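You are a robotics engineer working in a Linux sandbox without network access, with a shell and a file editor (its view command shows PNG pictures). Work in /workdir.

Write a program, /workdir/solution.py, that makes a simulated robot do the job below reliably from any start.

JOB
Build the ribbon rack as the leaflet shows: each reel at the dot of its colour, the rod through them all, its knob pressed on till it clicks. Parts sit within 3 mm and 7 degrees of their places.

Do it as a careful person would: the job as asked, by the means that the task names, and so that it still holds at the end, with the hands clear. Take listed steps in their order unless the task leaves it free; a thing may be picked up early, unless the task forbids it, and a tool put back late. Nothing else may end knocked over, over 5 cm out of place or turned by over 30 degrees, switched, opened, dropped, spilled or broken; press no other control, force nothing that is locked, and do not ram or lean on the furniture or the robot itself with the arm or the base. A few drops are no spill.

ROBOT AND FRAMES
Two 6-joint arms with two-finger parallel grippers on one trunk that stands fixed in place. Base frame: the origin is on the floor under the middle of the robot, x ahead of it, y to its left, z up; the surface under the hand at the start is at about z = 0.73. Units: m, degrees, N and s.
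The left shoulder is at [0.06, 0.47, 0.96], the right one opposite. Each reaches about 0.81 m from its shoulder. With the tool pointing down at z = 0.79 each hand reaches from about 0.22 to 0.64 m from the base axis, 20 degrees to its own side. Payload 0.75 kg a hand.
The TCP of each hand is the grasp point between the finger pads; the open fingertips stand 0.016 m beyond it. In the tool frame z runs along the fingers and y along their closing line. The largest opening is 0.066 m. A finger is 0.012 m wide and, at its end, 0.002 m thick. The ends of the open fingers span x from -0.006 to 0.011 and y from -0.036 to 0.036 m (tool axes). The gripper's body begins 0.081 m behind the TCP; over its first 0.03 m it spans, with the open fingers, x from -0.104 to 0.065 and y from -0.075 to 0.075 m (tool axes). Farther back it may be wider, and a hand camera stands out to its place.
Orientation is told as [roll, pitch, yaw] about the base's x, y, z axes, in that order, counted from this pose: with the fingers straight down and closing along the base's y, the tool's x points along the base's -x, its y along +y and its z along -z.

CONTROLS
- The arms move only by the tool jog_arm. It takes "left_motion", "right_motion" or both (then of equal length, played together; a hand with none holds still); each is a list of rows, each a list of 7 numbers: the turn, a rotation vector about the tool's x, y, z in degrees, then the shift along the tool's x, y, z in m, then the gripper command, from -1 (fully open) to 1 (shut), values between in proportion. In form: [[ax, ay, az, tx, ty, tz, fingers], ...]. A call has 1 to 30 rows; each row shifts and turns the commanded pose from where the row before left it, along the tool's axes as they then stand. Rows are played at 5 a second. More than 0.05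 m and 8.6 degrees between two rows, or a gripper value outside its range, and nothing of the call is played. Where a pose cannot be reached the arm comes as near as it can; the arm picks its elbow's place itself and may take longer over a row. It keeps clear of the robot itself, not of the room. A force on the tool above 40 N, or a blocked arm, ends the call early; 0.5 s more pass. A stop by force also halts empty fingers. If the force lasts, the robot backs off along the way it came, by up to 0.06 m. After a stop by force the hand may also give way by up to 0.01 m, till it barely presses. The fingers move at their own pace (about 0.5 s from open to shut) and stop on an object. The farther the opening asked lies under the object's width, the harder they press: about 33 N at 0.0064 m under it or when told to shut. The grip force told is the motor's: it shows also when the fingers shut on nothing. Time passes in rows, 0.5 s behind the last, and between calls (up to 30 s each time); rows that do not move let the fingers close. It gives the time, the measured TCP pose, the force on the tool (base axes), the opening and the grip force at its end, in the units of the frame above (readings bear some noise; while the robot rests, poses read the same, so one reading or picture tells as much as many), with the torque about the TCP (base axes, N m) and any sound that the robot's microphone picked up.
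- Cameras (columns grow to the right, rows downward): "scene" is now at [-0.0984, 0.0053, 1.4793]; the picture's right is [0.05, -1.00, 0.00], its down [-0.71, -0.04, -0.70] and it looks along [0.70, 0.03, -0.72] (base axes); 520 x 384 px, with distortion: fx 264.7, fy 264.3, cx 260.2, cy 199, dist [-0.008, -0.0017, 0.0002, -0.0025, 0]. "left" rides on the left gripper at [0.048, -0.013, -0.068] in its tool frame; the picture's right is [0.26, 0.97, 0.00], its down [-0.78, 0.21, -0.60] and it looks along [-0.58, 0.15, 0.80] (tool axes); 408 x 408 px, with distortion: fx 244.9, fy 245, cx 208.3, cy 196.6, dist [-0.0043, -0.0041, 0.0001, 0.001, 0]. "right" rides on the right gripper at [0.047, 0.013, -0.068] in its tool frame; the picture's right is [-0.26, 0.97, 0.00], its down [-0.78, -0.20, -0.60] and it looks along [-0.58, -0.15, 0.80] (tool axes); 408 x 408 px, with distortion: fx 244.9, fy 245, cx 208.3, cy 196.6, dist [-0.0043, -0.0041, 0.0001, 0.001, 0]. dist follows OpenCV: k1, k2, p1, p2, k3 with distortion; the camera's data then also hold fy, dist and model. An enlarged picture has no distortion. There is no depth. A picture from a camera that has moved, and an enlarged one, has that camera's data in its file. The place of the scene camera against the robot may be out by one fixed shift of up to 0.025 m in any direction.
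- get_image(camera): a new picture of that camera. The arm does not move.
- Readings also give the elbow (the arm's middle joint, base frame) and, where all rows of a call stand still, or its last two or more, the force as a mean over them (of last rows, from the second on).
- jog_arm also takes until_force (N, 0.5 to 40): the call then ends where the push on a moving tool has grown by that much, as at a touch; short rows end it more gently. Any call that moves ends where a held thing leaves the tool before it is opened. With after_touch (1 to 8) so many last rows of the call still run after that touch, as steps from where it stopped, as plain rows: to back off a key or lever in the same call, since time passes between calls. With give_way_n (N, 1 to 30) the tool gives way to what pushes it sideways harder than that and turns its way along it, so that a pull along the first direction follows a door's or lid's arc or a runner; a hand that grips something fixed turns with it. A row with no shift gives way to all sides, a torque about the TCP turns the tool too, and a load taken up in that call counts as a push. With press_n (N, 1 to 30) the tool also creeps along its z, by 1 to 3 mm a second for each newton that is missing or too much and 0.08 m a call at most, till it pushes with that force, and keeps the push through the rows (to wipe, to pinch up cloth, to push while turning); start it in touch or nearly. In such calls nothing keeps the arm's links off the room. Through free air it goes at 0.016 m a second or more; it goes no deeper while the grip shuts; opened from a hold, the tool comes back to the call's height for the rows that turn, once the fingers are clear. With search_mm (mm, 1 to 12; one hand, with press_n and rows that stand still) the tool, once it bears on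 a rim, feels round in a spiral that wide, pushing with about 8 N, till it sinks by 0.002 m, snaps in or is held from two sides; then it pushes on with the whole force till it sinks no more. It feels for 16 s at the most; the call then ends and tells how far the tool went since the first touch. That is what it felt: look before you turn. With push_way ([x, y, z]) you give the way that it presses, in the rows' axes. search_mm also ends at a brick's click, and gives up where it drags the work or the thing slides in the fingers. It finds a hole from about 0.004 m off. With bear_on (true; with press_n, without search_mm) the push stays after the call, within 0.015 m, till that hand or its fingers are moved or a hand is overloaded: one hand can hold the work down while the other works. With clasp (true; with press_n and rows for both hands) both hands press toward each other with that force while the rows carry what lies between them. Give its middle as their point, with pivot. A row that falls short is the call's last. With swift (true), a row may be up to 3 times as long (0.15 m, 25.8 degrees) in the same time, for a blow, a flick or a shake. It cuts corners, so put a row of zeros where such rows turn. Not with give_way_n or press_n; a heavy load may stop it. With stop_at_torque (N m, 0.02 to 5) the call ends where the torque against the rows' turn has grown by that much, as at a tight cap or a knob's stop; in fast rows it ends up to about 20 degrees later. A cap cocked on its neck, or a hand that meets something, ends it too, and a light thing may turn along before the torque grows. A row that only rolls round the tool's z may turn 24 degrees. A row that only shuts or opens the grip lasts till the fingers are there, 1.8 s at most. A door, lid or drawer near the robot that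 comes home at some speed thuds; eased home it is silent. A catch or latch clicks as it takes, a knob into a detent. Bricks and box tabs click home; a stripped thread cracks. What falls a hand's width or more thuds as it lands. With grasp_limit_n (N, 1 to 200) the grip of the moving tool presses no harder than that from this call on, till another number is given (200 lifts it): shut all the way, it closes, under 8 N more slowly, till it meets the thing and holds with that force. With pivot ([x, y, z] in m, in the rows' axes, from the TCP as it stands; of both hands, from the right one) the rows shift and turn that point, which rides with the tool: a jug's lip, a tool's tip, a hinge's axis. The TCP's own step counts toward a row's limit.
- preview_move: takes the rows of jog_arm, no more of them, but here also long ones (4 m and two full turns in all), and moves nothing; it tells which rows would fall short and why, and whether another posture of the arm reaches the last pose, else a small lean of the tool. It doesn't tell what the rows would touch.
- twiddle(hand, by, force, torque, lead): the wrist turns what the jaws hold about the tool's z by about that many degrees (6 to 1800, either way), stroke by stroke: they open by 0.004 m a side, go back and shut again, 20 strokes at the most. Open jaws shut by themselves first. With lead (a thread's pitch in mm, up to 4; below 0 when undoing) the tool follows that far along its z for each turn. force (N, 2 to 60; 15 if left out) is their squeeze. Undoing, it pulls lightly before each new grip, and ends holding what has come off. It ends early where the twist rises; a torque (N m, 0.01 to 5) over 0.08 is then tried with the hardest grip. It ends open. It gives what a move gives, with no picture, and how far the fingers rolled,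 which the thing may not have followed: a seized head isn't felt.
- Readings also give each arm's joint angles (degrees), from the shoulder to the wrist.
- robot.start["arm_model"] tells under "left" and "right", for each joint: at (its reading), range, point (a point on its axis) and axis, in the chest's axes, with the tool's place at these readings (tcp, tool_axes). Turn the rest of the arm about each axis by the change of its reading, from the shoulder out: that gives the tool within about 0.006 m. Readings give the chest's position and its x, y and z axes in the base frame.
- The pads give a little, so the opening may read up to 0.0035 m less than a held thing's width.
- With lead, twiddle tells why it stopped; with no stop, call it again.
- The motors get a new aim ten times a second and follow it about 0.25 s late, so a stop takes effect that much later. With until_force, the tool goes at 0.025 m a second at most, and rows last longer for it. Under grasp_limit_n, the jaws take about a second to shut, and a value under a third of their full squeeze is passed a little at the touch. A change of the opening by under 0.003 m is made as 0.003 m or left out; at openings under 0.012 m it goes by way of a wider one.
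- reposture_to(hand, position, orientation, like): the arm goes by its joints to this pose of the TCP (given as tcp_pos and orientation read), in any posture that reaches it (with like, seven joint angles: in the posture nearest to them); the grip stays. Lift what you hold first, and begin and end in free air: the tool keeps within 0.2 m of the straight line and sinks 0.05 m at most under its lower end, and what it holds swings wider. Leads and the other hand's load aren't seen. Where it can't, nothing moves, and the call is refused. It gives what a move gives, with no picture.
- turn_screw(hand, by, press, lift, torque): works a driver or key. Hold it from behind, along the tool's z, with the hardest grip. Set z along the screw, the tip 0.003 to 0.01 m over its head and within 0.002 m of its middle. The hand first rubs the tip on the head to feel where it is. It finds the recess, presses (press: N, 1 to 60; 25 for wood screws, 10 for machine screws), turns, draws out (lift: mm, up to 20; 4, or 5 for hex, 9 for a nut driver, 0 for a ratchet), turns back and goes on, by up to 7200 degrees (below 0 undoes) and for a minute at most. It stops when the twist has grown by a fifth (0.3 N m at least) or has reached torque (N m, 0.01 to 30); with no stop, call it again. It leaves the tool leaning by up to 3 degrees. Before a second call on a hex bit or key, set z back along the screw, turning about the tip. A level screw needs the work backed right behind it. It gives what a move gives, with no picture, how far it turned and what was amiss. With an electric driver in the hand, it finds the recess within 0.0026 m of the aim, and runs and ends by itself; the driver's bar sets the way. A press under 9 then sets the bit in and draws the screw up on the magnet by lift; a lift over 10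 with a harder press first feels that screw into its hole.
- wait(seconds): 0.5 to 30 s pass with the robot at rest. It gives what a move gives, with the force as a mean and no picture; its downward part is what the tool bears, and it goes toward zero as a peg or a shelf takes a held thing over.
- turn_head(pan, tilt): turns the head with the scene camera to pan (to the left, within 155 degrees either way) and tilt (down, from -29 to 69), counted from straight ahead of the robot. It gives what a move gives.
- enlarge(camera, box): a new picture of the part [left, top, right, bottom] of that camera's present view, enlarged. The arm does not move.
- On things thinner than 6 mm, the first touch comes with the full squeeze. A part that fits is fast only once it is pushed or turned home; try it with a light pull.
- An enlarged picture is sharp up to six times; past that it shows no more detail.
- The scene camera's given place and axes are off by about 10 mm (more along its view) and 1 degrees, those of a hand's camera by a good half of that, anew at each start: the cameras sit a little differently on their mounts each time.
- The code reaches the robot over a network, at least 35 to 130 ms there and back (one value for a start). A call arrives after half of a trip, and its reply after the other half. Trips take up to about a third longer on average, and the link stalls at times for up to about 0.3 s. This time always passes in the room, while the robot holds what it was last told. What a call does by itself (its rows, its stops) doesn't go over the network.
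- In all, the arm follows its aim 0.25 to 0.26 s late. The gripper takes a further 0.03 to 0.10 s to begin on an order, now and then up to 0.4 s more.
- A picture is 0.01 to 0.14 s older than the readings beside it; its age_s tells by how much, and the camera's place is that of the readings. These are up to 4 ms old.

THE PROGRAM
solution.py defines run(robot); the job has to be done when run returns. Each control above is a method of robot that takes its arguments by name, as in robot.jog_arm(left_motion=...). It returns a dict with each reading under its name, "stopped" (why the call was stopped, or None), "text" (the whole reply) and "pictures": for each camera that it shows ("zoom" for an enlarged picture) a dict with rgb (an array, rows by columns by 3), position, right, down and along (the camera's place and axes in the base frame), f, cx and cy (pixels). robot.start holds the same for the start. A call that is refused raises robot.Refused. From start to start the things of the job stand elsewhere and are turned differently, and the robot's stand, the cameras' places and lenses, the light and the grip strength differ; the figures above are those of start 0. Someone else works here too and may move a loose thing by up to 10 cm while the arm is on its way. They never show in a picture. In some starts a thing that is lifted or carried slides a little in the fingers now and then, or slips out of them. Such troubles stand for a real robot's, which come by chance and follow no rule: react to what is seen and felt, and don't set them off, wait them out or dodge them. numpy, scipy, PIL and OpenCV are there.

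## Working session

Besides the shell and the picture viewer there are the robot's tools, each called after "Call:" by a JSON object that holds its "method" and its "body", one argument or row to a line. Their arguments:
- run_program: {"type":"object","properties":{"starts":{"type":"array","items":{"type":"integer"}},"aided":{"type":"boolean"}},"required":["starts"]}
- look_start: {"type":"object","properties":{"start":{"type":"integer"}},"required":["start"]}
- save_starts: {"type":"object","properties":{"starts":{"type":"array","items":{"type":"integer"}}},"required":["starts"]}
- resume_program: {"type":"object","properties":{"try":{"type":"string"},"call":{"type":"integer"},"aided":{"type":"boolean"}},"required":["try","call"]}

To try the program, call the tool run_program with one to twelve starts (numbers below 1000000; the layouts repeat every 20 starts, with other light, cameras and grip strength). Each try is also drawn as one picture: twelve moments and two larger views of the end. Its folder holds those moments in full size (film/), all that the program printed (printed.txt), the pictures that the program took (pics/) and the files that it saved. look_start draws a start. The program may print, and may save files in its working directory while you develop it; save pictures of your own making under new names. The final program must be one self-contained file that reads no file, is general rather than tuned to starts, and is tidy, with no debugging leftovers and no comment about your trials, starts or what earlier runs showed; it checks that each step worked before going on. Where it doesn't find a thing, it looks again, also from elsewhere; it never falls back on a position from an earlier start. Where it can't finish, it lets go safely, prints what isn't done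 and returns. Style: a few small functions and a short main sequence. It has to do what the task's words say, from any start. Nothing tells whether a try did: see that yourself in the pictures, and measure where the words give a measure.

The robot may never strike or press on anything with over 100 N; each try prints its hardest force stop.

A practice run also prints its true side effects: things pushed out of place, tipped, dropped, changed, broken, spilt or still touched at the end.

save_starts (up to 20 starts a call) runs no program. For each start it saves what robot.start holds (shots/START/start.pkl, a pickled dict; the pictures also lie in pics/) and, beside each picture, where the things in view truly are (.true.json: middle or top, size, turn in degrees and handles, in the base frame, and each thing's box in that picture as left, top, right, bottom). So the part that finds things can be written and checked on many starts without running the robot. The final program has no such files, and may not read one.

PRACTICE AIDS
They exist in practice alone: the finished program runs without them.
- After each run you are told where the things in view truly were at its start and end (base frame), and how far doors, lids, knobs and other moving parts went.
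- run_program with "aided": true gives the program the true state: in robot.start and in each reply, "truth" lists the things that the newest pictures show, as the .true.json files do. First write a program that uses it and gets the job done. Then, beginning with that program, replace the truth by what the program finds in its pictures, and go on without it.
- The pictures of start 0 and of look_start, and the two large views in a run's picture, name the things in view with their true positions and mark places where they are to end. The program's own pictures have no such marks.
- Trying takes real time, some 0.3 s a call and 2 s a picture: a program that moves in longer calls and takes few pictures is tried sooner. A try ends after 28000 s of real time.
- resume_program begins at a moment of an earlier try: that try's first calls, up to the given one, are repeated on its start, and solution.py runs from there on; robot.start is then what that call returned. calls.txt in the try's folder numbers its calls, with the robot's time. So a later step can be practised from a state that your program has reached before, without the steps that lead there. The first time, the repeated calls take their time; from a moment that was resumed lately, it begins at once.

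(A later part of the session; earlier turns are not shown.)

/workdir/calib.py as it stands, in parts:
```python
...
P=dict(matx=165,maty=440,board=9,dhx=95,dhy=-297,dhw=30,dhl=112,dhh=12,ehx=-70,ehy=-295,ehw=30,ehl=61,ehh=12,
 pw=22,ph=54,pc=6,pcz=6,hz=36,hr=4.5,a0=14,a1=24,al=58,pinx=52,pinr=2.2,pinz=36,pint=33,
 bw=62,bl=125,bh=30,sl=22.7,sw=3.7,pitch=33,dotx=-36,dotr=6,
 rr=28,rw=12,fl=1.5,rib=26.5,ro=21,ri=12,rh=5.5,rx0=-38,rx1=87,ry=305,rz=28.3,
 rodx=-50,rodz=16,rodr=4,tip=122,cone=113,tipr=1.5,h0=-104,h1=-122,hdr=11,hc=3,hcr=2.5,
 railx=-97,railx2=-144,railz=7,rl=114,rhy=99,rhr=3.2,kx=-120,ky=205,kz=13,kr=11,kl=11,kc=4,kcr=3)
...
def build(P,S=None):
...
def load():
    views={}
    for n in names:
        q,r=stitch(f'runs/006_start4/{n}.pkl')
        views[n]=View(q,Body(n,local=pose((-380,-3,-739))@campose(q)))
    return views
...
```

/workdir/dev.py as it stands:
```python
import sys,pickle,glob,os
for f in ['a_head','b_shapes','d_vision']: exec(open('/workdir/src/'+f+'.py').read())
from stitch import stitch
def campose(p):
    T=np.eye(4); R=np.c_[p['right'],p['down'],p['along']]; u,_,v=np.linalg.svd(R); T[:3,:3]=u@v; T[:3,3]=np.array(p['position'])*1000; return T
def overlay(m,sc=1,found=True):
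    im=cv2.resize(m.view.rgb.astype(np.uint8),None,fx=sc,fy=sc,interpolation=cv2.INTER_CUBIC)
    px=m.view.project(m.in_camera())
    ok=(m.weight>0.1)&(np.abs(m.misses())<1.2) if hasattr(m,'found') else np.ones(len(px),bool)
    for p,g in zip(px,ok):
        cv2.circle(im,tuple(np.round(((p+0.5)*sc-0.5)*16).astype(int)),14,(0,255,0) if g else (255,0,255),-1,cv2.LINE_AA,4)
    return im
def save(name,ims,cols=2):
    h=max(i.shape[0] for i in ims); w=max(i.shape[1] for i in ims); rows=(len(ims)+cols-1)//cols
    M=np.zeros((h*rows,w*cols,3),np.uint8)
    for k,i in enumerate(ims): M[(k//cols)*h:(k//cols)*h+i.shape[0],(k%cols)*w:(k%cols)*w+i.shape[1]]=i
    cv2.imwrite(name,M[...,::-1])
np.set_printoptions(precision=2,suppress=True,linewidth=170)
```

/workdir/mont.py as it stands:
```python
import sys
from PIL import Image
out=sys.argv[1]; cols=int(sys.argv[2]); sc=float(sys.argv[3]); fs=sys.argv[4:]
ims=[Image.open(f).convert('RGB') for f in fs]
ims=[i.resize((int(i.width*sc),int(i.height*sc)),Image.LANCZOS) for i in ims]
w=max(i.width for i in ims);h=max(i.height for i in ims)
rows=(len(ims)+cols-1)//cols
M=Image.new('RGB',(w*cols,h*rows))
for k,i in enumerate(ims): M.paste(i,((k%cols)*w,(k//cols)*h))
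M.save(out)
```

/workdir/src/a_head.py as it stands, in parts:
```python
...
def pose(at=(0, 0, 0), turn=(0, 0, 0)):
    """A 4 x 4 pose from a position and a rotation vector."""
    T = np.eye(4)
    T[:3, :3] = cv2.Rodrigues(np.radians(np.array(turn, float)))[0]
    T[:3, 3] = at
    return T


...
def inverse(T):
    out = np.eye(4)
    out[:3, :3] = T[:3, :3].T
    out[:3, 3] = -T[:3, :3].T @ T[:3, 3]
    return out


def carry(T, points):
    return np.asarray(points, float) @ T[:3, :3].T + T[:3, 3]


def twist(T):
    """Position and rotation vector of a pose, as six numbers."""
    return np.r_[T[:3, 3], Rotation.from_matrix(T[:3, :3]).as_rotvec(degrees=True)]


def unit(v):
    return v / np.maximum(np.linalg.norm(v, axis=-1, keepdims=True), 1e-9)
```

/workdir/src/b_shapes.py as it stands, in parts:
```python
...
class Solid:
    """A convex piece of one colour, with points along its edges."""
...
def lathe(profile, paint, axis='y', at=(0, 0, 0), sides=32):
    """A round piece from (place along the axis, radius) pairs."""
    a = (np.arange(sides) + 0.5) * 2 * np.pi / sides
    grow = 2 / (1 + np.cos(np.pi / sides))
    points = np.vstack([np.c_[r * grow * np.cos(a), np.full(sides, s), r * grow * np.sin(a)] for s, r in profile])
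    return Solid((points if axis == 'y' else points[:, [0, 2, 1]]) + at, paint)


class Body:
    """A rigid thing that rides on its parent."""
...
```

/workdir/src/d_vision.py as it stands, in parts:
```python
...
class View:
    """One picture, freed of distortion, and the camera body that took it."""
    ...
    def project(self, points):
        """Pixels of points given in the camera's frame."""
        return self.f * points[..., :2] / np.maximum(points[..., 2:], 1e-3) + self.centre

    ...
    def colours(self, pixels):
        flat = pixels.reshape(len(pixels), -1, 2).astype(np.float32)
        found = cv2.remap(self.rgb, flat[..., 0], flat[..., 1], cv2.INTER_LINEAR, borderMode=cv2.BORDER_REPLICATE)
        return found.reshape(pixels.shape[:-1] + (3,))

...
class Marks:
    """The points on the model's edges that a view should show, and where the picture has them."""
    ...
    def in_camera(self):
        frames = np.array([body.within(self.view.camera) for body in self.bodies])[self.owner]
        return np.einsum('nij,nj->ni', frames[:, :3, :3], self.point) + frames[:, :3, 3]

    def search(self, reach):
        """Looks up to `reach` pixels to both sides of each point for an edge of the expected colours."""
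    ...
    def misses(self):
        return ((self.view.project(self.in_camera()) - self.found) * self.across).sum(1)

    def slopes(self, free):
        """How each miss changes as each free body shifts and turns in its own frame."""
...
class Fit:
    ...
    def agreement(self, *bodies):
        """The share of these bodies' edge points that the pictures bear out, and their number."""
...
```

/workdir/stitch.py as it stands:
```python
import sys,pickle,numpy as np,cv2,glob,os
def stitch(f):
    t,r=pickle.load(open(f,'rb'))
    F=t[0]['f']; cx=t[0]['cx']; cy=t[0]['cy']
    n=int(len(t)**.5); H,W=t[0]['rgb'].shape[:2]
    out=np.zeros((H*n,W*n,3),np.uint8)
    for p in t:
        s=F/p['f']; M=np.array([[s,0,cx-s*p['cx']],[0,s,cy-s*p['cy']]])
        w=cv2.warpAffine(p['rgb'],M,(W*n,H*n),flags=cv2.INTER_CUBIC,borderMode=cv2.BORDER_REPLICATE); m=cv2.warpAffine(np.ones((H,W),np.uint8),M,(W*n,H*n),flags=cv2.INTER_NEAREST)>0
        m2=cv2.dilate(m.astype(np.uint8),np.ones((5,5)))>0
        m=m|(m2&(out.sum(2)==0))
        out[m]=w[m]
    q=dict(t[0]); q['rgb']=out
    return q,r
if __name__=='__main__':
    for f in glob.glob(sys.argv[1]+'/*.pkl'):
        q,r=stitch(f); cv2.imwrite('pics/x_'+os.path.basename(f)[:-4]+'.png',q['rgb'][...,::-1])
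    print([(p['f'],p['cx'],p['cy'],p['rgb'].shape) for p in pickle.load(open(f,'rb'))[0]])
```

View /workdir/pics/m1.png

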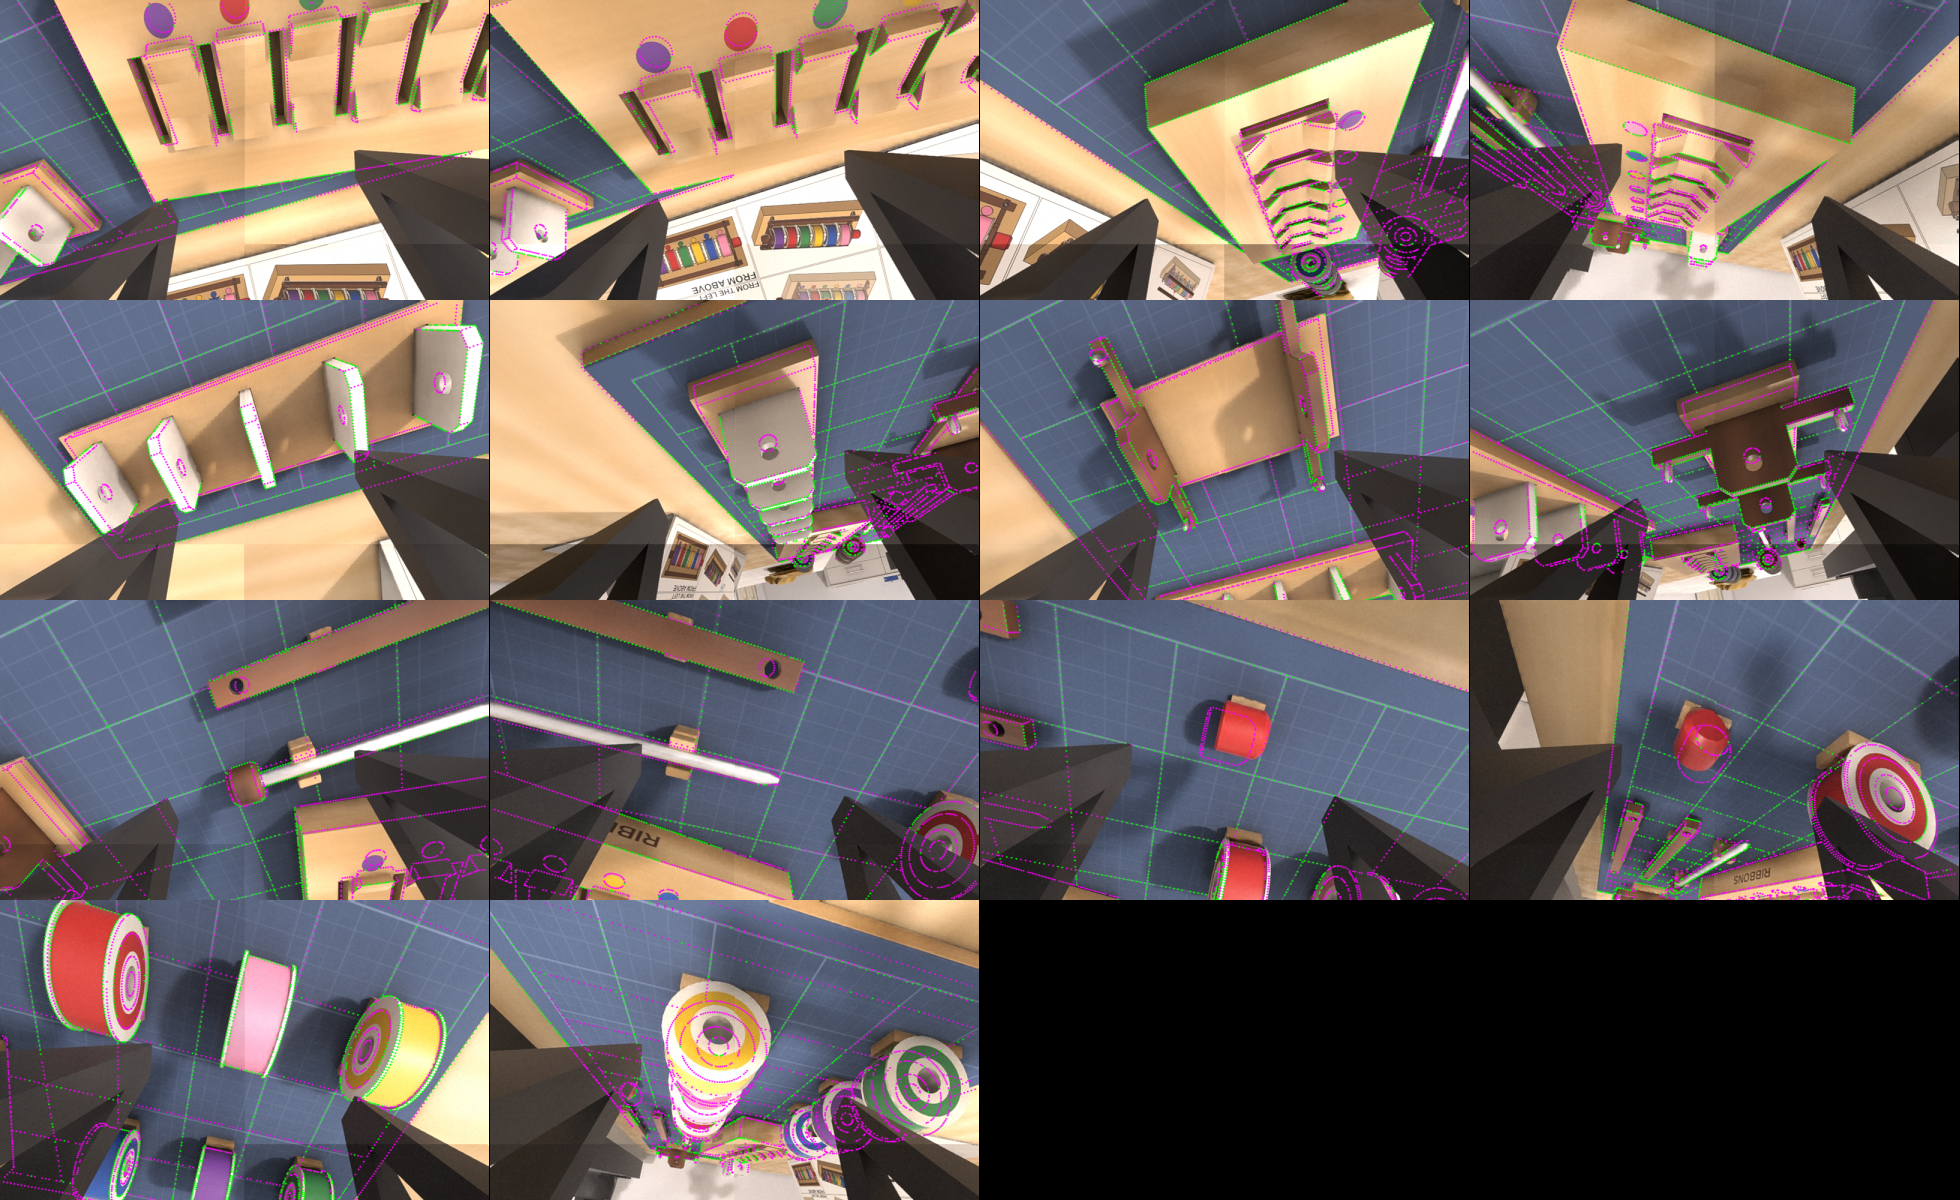

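```bash
cd /workdir; cat > calib2.py <<'EOF'
from calib import *
import calib
def bundle(views,P,keys,free,build,reaches,sig=2.0,skip=('table',),extra=lambda n,B:[]):
    B=build(P)
    for it,reach in enumerate(reaches):
        B=build(P); Bs=[build({**P,k:P[k]+1e-2}) for k in keys]
        marks=[]
        for n,v in views.items():
            BB=B+extra(n,B); m=Marks(v,BB,[b for b in B if b.name not in skip],4); m.search(reach); m.weight=m.weight*np.where(m.plain,2,1)
            at=m.in_camera(); pull=np.c_[m.across,-(m.across*at[:,:2]).sum(1)/at[:,2]]*v.f/at[:,2:]
            m.weight*=np.clip(200/at[:,2],0,1)**4
            J=np.zeros((len(at),len(keys))); Tc=inverse(v.camera.world)
            for bi,b in enumerate(B):
                sel=m.owner==bi
                if not sel.any(): continue
                for j,B2 in enumerate(Bs):
                    b2=B2[bi]; p=m.point[sel]
                    if b2.edges.shape!=b.edges.shape or not np.array_equal(b2.edges,b.edges):
                        if not hasattr(b2,'tree'): b2.tree=cKDTree(b2.edges[:,:3])
                        d,i=b2.tree.query(p); p=np.where((d<0.03)[:,None],b2.edges[i,:3],p)
                    J[sel,j]=((carry(Tc@b2.world,p)-at[sel])*pull[sel]).sum(1)/1e-2
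            marks.append((m,J))
        nk=len(keys); dp=np.zeros(nk); fr=free(B); nf=len(fr)
        for scale in np.array([.6,.4,.3,.2,.2])*reach:
            A=np.diag(np.r_[np.full(nk,1/sig**2),1/np.concatenate(list(fr.values()))**2]); g=np.zeros(nk+6*nf); g[:nk]=dp/sig**2
            for m,J in marks:
                e=m.misses()+J@dp; S=np.c_[J,m.slopes(list(fr))]; w=m.weight/(1+(e/scale)**2)**2
                A+=S.T@(S*w[:,None]); g+=S.T@(e*w)
            d=-np.linalg.solve(A,g); dp+=d[:nk]
            for b,s in zip(fr,d[nk:].reshape(-1,6)): b.local=b.local@pose(s[:3],s[3:])
        for k,x in zip(keys,dp): P[k]=float(P[k]+x)
        sd=np.sqrt(np.diag(np.linalg.inv(A)))
        yield B,marks,dict(zip(keys,sd))
if __name__=='__main__':
    views=load(); C=pickle.load(open('cams.pkl','rb'))
    if not os.path.exists('P.json'):
        T0=views['reel2'].camera.local; c=T0[:3,3]; C['reel2']=pose(c+[3,3,2.5],(-2,0,0))@pose(-c)@T0
        P.update(dotx=-34,hz=38,dhw=32,ehw=32,dhl=114,ehl=63,kx=-122,ky=208,sw=3.5,ri=11,ro=22)
    for n,v in views.items(): v.camera.local=C[n]
    base=[C.get('base',pose((63,22,0),(0,0,-9)))]
    def bld(P):
        B=build(P); B[2].local=base[0]; return B
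    keys=[k for k in P if k not in('board',)]
    for B,marks,sd in bundle(views,P,keys,lambda B:{**{v.camera:np.array([3,3,3,1,1,1.]) for v in views.values()},B[2]:np.array([2,2,1e-3,1e-3,1e-3,1])},bld,[int(a) for a in sys.argv[1:]]):
        base[0]=B[2].local
    print(' '.join('%s=%.2f(%.2f)'%(k,P[k],sd[k]) for k in keys)); print(twist(base[0]))
    json.dump(P,open('P.json','w')); pickle.dump({**{n:v.camera.local for n,v in views.items()},'base':base[0]},open('cams.pkl','wb'))
    B=bld(P); ims=[]
    for n,v in views.items():
        m=Marks(v,B,B[1:]); m.search(4); im=overlay(m); cv2.imwrite(f'pics/o_{n}.png',im[...,::-1]); ims.append(cv2.resize(im[:500],None,fx=.6,fy=.6,interpolation=cv2.INTER_AREA))
    save('pics/m1.png',ims,4)
EOF
time python3 calib2.py 12 8 6 4 4
```

```text
matx=164.45(0.03) maty=439.53(0.05) dhx=95.24(0.03) dhy=-295.81(0.03) dhw=32.06(0.02) dhl=116.06(0.04) dhh=10.04(0.04) ehx=-69.79(0.03) ehy=-294.85(0.04) ehw=32.08(0.03) ehl=65.04(0.04) ehh=10.02(0.06) pw=21.82(0.02) ph=53.97(0.04) pc=5.82(0.10) pcz=5.85(0.11) hz=40.28(0.06) hr=4.82(0.04) a0=12.59(0.06) a1=24.19(0.05) al=57.76(0.06) pinx=50.04(0.06) pinr=2.54(0.06) pinz=35.94(0.38) pint=32.62(0.51) bw=62.07(0.03) bl=125.02(0.03) bh=32.09(0.03) sl=22.25(0.03) sw=3.27(0.01) pitch=33.98(0.01) dotx=-33.87(0.03) dotr=6.41(0.02) rr=27.99(0.02) rw=12.08(0.01) fl=1.68(0.02) rib=26.66(0.03) ro=21.84(0.02) ri=14.04(0.02) rh=7.90(0.04) rx0=-40.49(0.03) rx1=84.53(0.05) ry=305.27(0.02) rz=27.96(0.03) rodx=-50.37(0.04) rodz=17.29(0.07) rodr=2.96(0.02) tip=121.56(1.85) cone=114.58(0.70) tipr=0.05(0.80) h0=-104.82(0.12) h1=-122.57(0.18) hdr=11.68(0.13) hc=2.96(0.21) hcr=3.15(0.55) railx=-97.75(0.03) railx2=-141.86(0.06) railz=6.75(0.08) rl=113.88(0.06) rhy=102.16(0.07) rhr=3.46(0.04) kx=-124.05(0.05) ky=211.36(0.05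) kz=10.59(0.10) kr=11.01(0.04) kl=11.10(0.04) kc=3.11(0.14) kcr=3.05(0.09)
[62.21 22.11  0.01 -0.    0.   -9.12]
real	1m26.107s
user	1m35.849s
sys	0m1.590s
```

View /workdir/pics/m1.png

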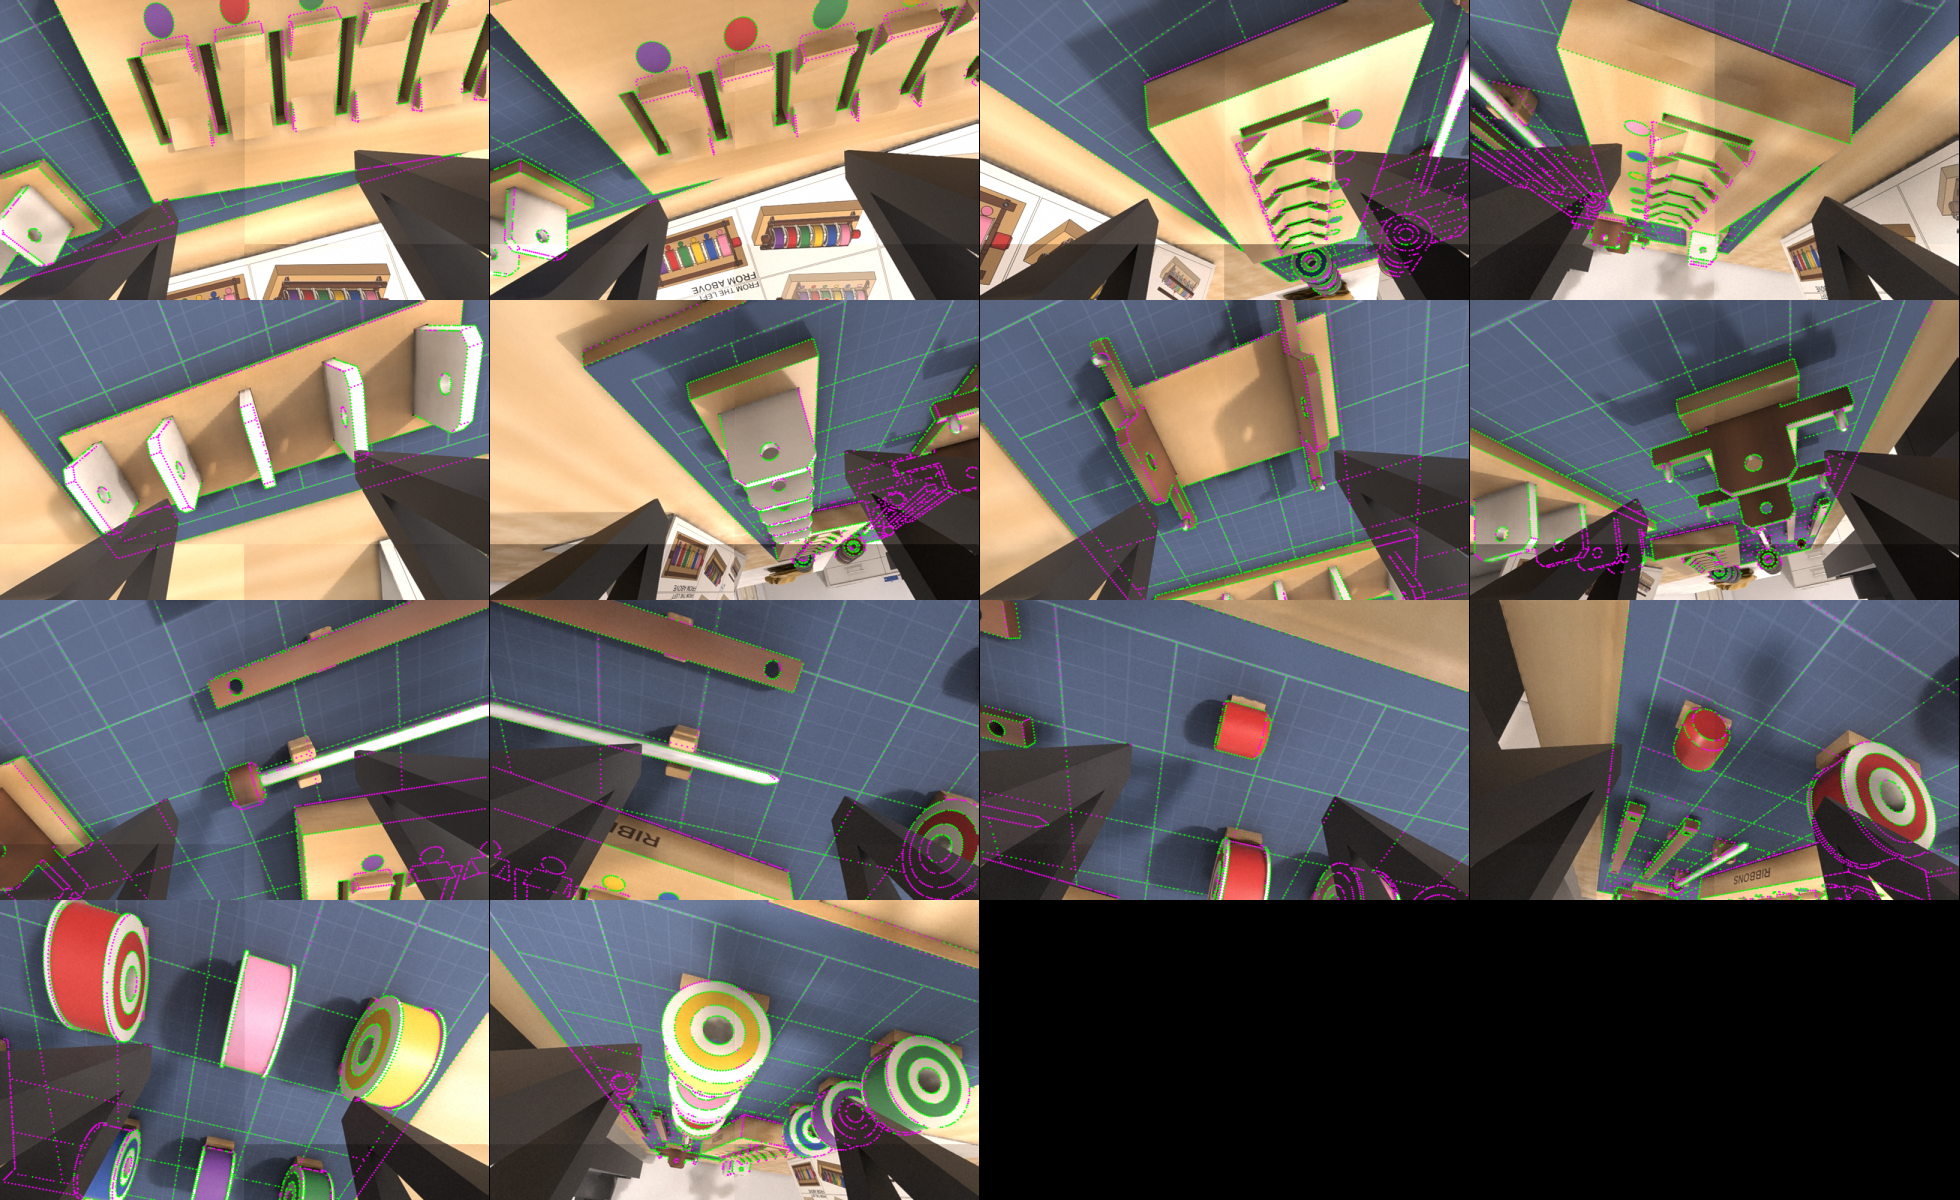

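```bash
cd /workdir; cat > t2.py <<'EOF'
from calib import *
views=load(); C=pickle.load(open('cams.pkl','rb'))
def rect(n,T,u,v_,o,ur,vr,s=6):
    v=views[n]; us=np.arange(ur[0],ur[1],1/s); vs=np.arange(vr[1],vr[0],-1/s)
    Pp=np.array(o)+us[None,:,None]*u+vs[:,None,None]*v_
    im=v.colours(v.project(carry(inverse(C[n])@T,Pp))).astype(np.uint8)
    for a in range(int(np.ceil(ur[0]/10)*10),ur[1],10):
        i=int(round((a-ur[0])*s)); im[::6,i]=(0,255,0); cv2.putText(im,str(a),(i,10),0,0.35,(0,255,0))
    for a in range(int(np.ceil(vr[0]/10)*10)+ (10 if vr[0]%10==0 else 0),vr[1],10):
        i=int(round((vr[1]-a)*s)); im[i,::6]=(0,255,0); cv2.putText(im,str(a),(0,i),0,0.35,(0,255,0))
    return im
I=np.eye(4)
ims=[rect('base3',C['base'],X,Z,(0,-125,0),(-70,70),(-10,50)),rect('base3',C['base'],X,Z,(0,-85-10,0),(-45,45),(15,55),9),
rect('base4',C['base'],X,Z,(0,85+10,0),(-45,45),(15,55),9),rect('end2',I,X,Z,(-70,-343,0),(-70,70),(-5,60)),
rect('base1',C['base'],Y,X,(0,0,32),(-125,15),(-35,35)),rect('rodtip',I,Y,X,(0,0,17),(60,130),(-70,-35),12)]
save('pics/m1.png',ims,2)
EOF
python3 t2.py
```

```text
(no output)
```

View /workdir/pics/m1.png

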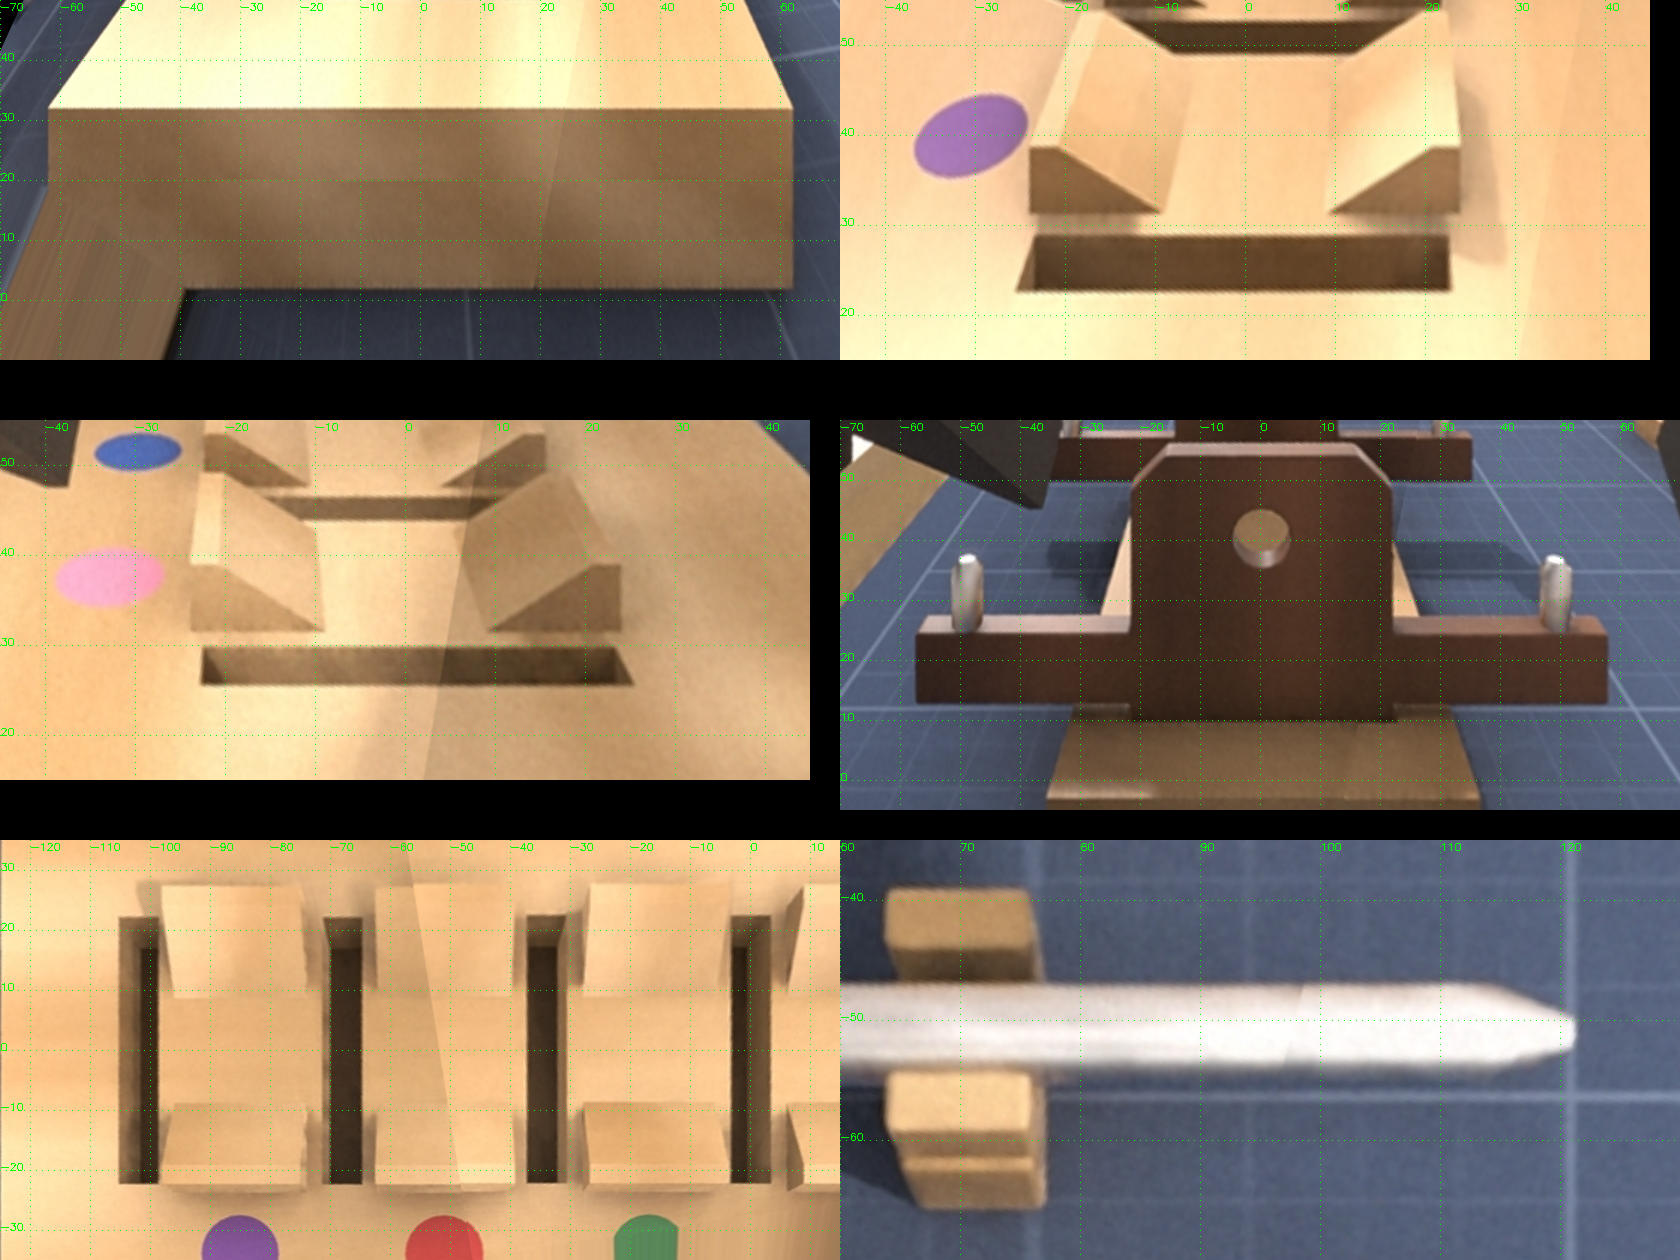

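```bash
cd /workdir; cat > t3.py <<'EOF'
from dev import *
from scipy.optimize import least_squares
def mount(side):
    T=np.eye(4); r=unit(np.array([0.256*side,0.967,0])); a=unit(np.array([-0.577,0.153*side,0.802])); a=unit(a-r*(a@r))
    T[:3,:3]=np.c_[r,np.cross(a,r),a]; T[:3,3]=(47.6,-12.7*side,-67.6); return T
f,c=480.8,np.array([416.3,392.7])
obs=[(0,-33,(279,331)),(1,-33,(297,370)),(2,-33,(264,405)),(3,-33,(190,783)),(0,-8,(391,303)),(1,-8,(403,342)),(2,-8,(387,377)),(3,-8,(372,763)),
(0,33,(591,253)),(1,33,(592,290)),(2,33,(634,320)),(0,8,(467,284)),(2,8,(492,352)),(3,8,(632,735))]
M=mount(-1)
def res(x):
    T=inverse(M@pose(x[:3],x[3:6])); p=x[6:].reshape(-1,2); r=[]
    for i,y,uv in obs:
        q=carry(T,[p[i,0],y,p[i,1]]); r+=list(f*q[:2]/q[2]+c-uv)
    return np.r_[r,x[:3]/3,x[3:6]/.4]
s=least_squares(res,np.r_[np.zeros(6),6,16,-6,16,0,0,0,-50]); print(s.x,np.abs(s.fun).max())
C=M@pose(s.x[:3],s.x[3:6]); ims=[]
for n,y in (('f_right_0',-33),('f_right_0',33),('f_right_2',-16.5)):
    q,r=stitch(f'runs/007_start4/{n}.pkl'); v=View(q,None); S=7
    us=np.arange(-25,45,1/S); vs=np.arange(25,-70,-1/S)
    Pp=us[None,:,None]*X+vs[:,None,None]*Z+y*Y
    im=(255*(v.colours(v.project(carry(inverse(C),Pp)))/255)**.6).astype(np.uint8)
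    for a in range(-20,45,10): i=(a+25)*S; im[::6,i]=(0,255,0); cv2.putText(im,str(a),(i,10),0,0.35,(0,155,0))
    for a in range(-60,25,10): i=(25-a)*S; im[i,::6]=(0,255,0); cv2.putText(im,str(a),(0,i),0,0.35,(0,155,0))
    ims.append(im)
save('pics/m1.png',ims,3); pickle.dump(C,open('Cr.pkl','wb'))
EOF
python3 t3.py
```

```text
[ -7.05   1.5    1.12   0.51   1.19   1.65   5.75  24.07  -3.31  23.77   2.57   1.95  -3.14 -51.95] 45.02487073301501
```

View /workdir/pics/m1.png

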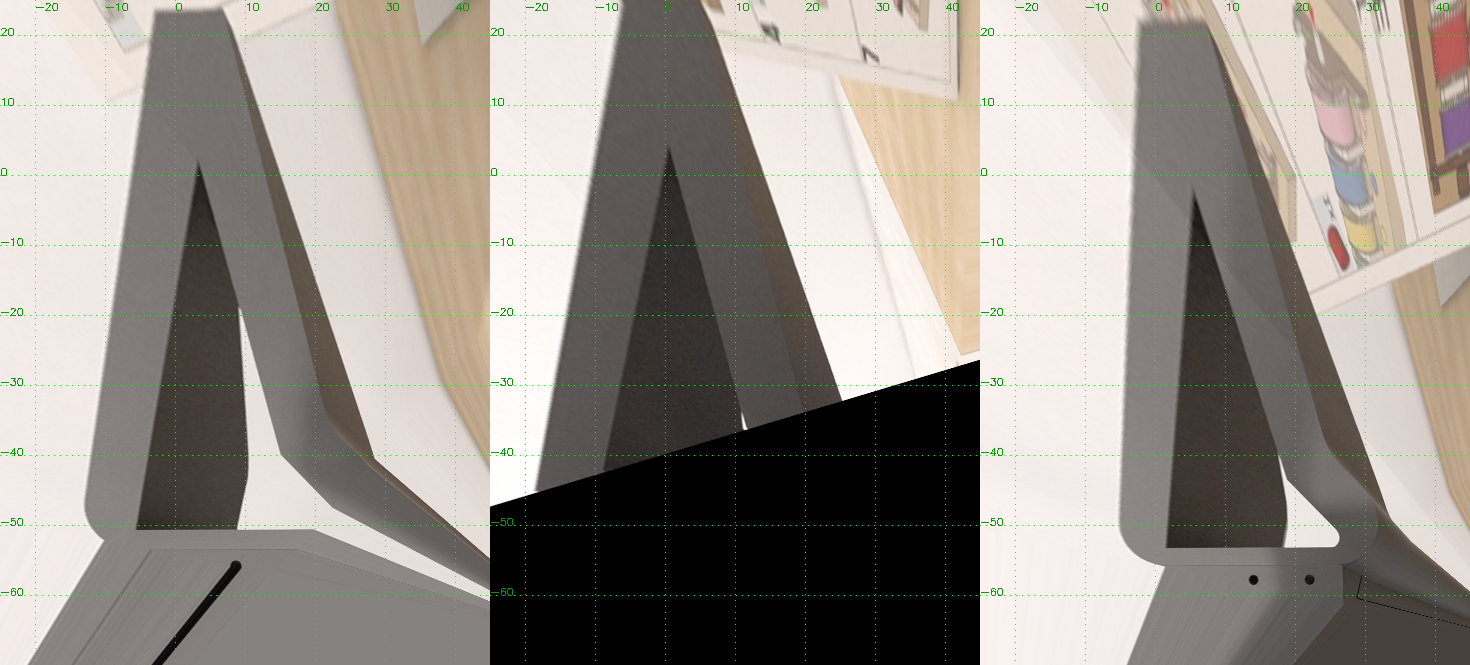

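```bash
cd /workdir; python3 - <<'EOF'
import re
s=open('t3.py').read()
s=s.replace("reshape(-1,2)","reshape(-1,3)").replace("[p[i,0],y,p[i,1]]","[p[i,0],y+np.sign(y)*p[i,2],p[i,1]]").replace("6,16,-6,16,0,0,0,-50]","6,16,0,-6,16,0,0,0,0,0,-50,0]")
s=s[:s.index("C=M@")]+"print(s.x[6:].reshape(-1,3)); C=M@pose(s.x[:3],s.x[3:6]); pickle.dump(C,open('Cr.pkl','wb'))"
open('t3.py','w').write(s)
EOF
python3 t3.py; python3 mont.py pics/m1.png 3 0.75 pics/x_f_right_1.png pics/x_f_right_2.png pics/x_f_right_4.png
```

```text
[ -3.88   0.82   0.61   0.1   -0.11   0.79   5.48  24.6    0.2   -2.93  22.95  -0.26  -0.58   6.7    2.   -19.4  -47.42   7.28] 3.950769910372287
[[  5.48  24.6    0.2 ]
 [ -2.93  22.95  -0.26]
 [ -0.58   6.7    2.  ]
 [-19.4  -47.42   7.28]]
```

View /workdir/pics/m1.png

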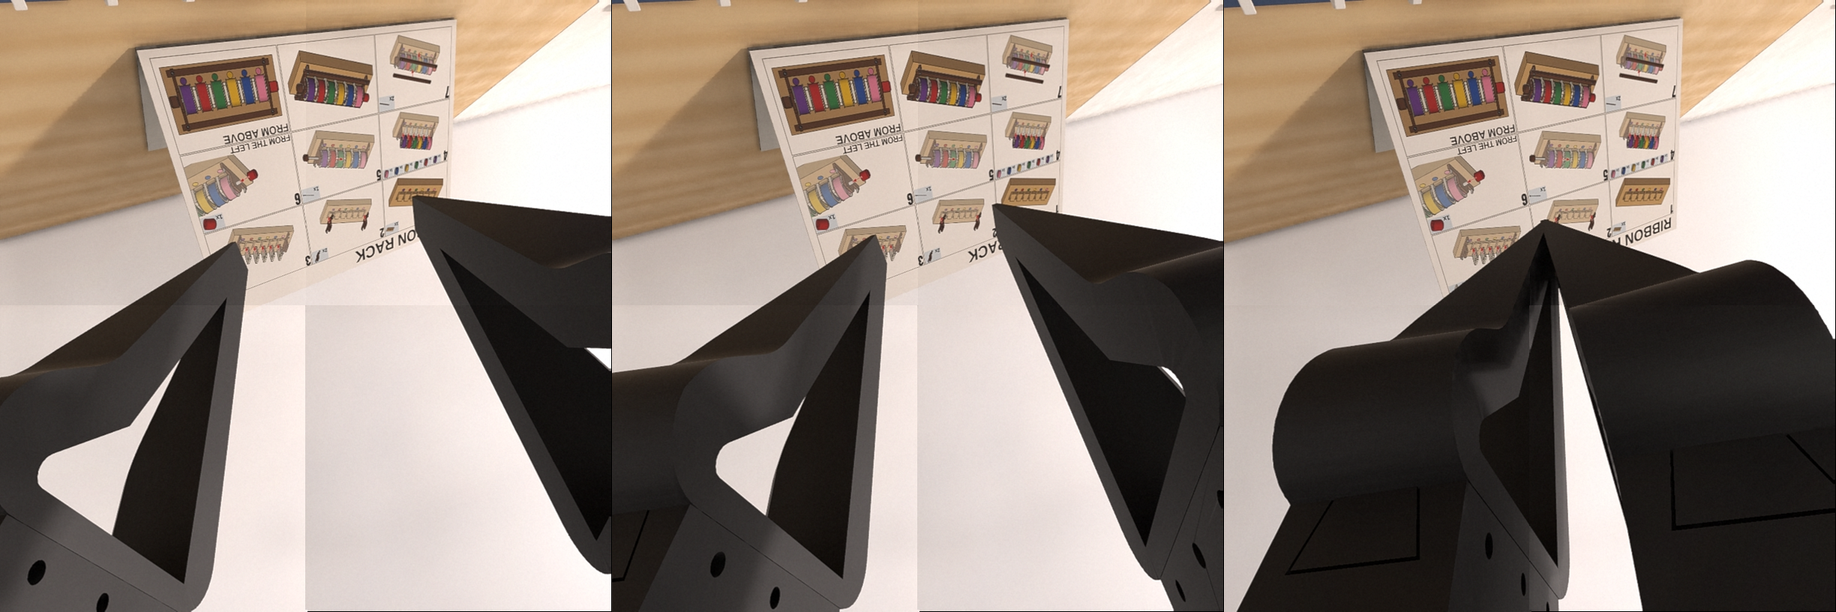

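```bash
cd /workdir; cat > calib3.py <<'EOF'
from calib2 import *
def mount(side):
    T=np.eye(4); r=unit(np.array([0.256*side,0.967,0])); a=unit(np.array([-0.577,0.153*side,0.802])); a=unit(a-r*(a@r))
    T[:3,:3]=np.c_[r,np.cross(a,r),a]; T[:3,3]=(47.6,-12.7*side,-67.6); return T
F=dict(tf=5.5,tb=-3.5,tzf=16,tzb=16,ti=0,to=1.6,bf=14,bfo=14,bb=-18,bi=6,bo=24)
if os.path.exists('F.json'): F.update(json.load(open('F.json')))
def finger(F,s):
    g=type('g',(),F)
    pts=[(g.tf,g.ti,g.tzf),(g.tf,g.to,g.tzf),(g.tb,g.ti,g.tzb),(g.tb,g.to,g.tzb),(g.bf,g.bi,-45),(g.bfo,g.bo,-45),(g.bb,g.bi,-45),(g.bb,g.bo,-45)]
    return [Solid(np.array(pts)*(1,s,1),'black',1.007),lathe([(s*4,14),(s*50,14)],'unknown',at=(15,0,-50),sides=10),box((-25,25),(s*2,s*60),(-80,-43),'unknown',50)]
if __name__=='__main__':
    views={}; hand={h:Body(h,local=pose((0,0,0) if h=='left' else (5000,0,0))) for h in ('left','right')}
    cams={h:Body(h+'cam',parent=hand[h],local=mount(1 if h=='left' else -1)) for h in hand}
    cams['right'].local=pose((0,0,-8))@pickle.load(open('Cr.pkl','rb'))
    op={}
    k=0
    frames={}
    for h in hand:
        for i in range(4):
            q,r=stitch(f'runs/007_start4/f_{h}_{i}.pkl'); op[h,i]=r[h+'_opening']*1000; views[h,i]=View(q,cams[h])
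    def bld(F):
        B=[]
        for h in hand:
            for i in range(4):
                for s in (-1,1):
                    b=Body((h,i),finger(F,s),hand[h],pose((0,s*op[h,i]/2,0))); B.append(b)
        return B
    back={h:Body('back',[box((-900,900),(-900,900),(300,310),'white',500),box((-310,-300),(-900,900),(-900,900),'white',500)],hand[h]) for h in hand}
    for h in hand:
      best=None; T0=cams[h].local
      for dx in (-6,0,6):
       for dy in (-5,0,5):
        for dz in (-6,0,6):
            cams[h].local=pose((dx,dy,dz))@T0; B=[b for b in bld(F) if b.name==(h,0)]
            f=Fit([views[h,0]],B+[back[h]],{cams[h]:[5,5,5,.6,.6,.6]},B,(30,20,12,7,4)); a=f.agreement()[0]
            if best is None or a>best[0]: best=a,cams[h].local
      cams[h].local=best[1]; print(h,best[0])
    import calib2
    M0=calib2.Marks
    def MM(v,BB,wanted,gap):
        key=[k for k in views if views[k] is v][0]
        BB=[b if b.name==key else Body('x') for b in BB]+[back[key[0]]]
        m=M0(v,BB,[b for b in BB if b.name==key],gap); m.plain&=False; m.drop=m.sides[0]==m.sides[1]
        s0=m.search
        def search(r): s0(r); m.weight[m.drop]=0
        m.search=search
        return m
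    calib2.Marks=MM
    keys=[k for k in F if k not in ('tzf',)]
    for B,marks,sd in bundle(views,F,keys,lambda B:{c:np.array([3,3,3,.5,.5,.5]) for c in cams.values()},bld,[30,20,14,10,7,5,4,4]): pass
    print(' '.join('%s=%.2f(%.2f)'%(k,F[k],sd[k]) for k in keys))
    for h in hand: print(h,cams[h].local[:3,3]-mount(1 if h=='left' else -1)[:3,3],twist(cams[h].local@inverse(mount(1 if h=='left' else -1)))[3:])
    json.dump(F,open('F.json','w'))
    save('pics/m1.png',[cv2.resize(overlay(m)[200:],None,fx=.6,fy=.6,interpolation=cv2.INTER_AREA) for m,J in marks],4)
EOF
time python3 calib3.py
```

```text
left 0.46846846846846846
right 0.3888888888888889
tf=2.38(0.94) tb=-7.44(0.94) tzb=15.01(0.22) ti=-0.14(0.03) to=1.66(0.10) bf=13.47(2.00) bfo=19.50(0.92) bb=-23.90(0.92) bi=5.77(0.06) bo=29.54(0.26)
left [-2.34  0.23  2.43] [ 0.08 -4.86 -0.22]
right [ 3.42 -4.31 -4.43] [-0.43 -4.46  0.27]
real	0m9.875s
user	0m10.230s
sys	0m0.174s
```

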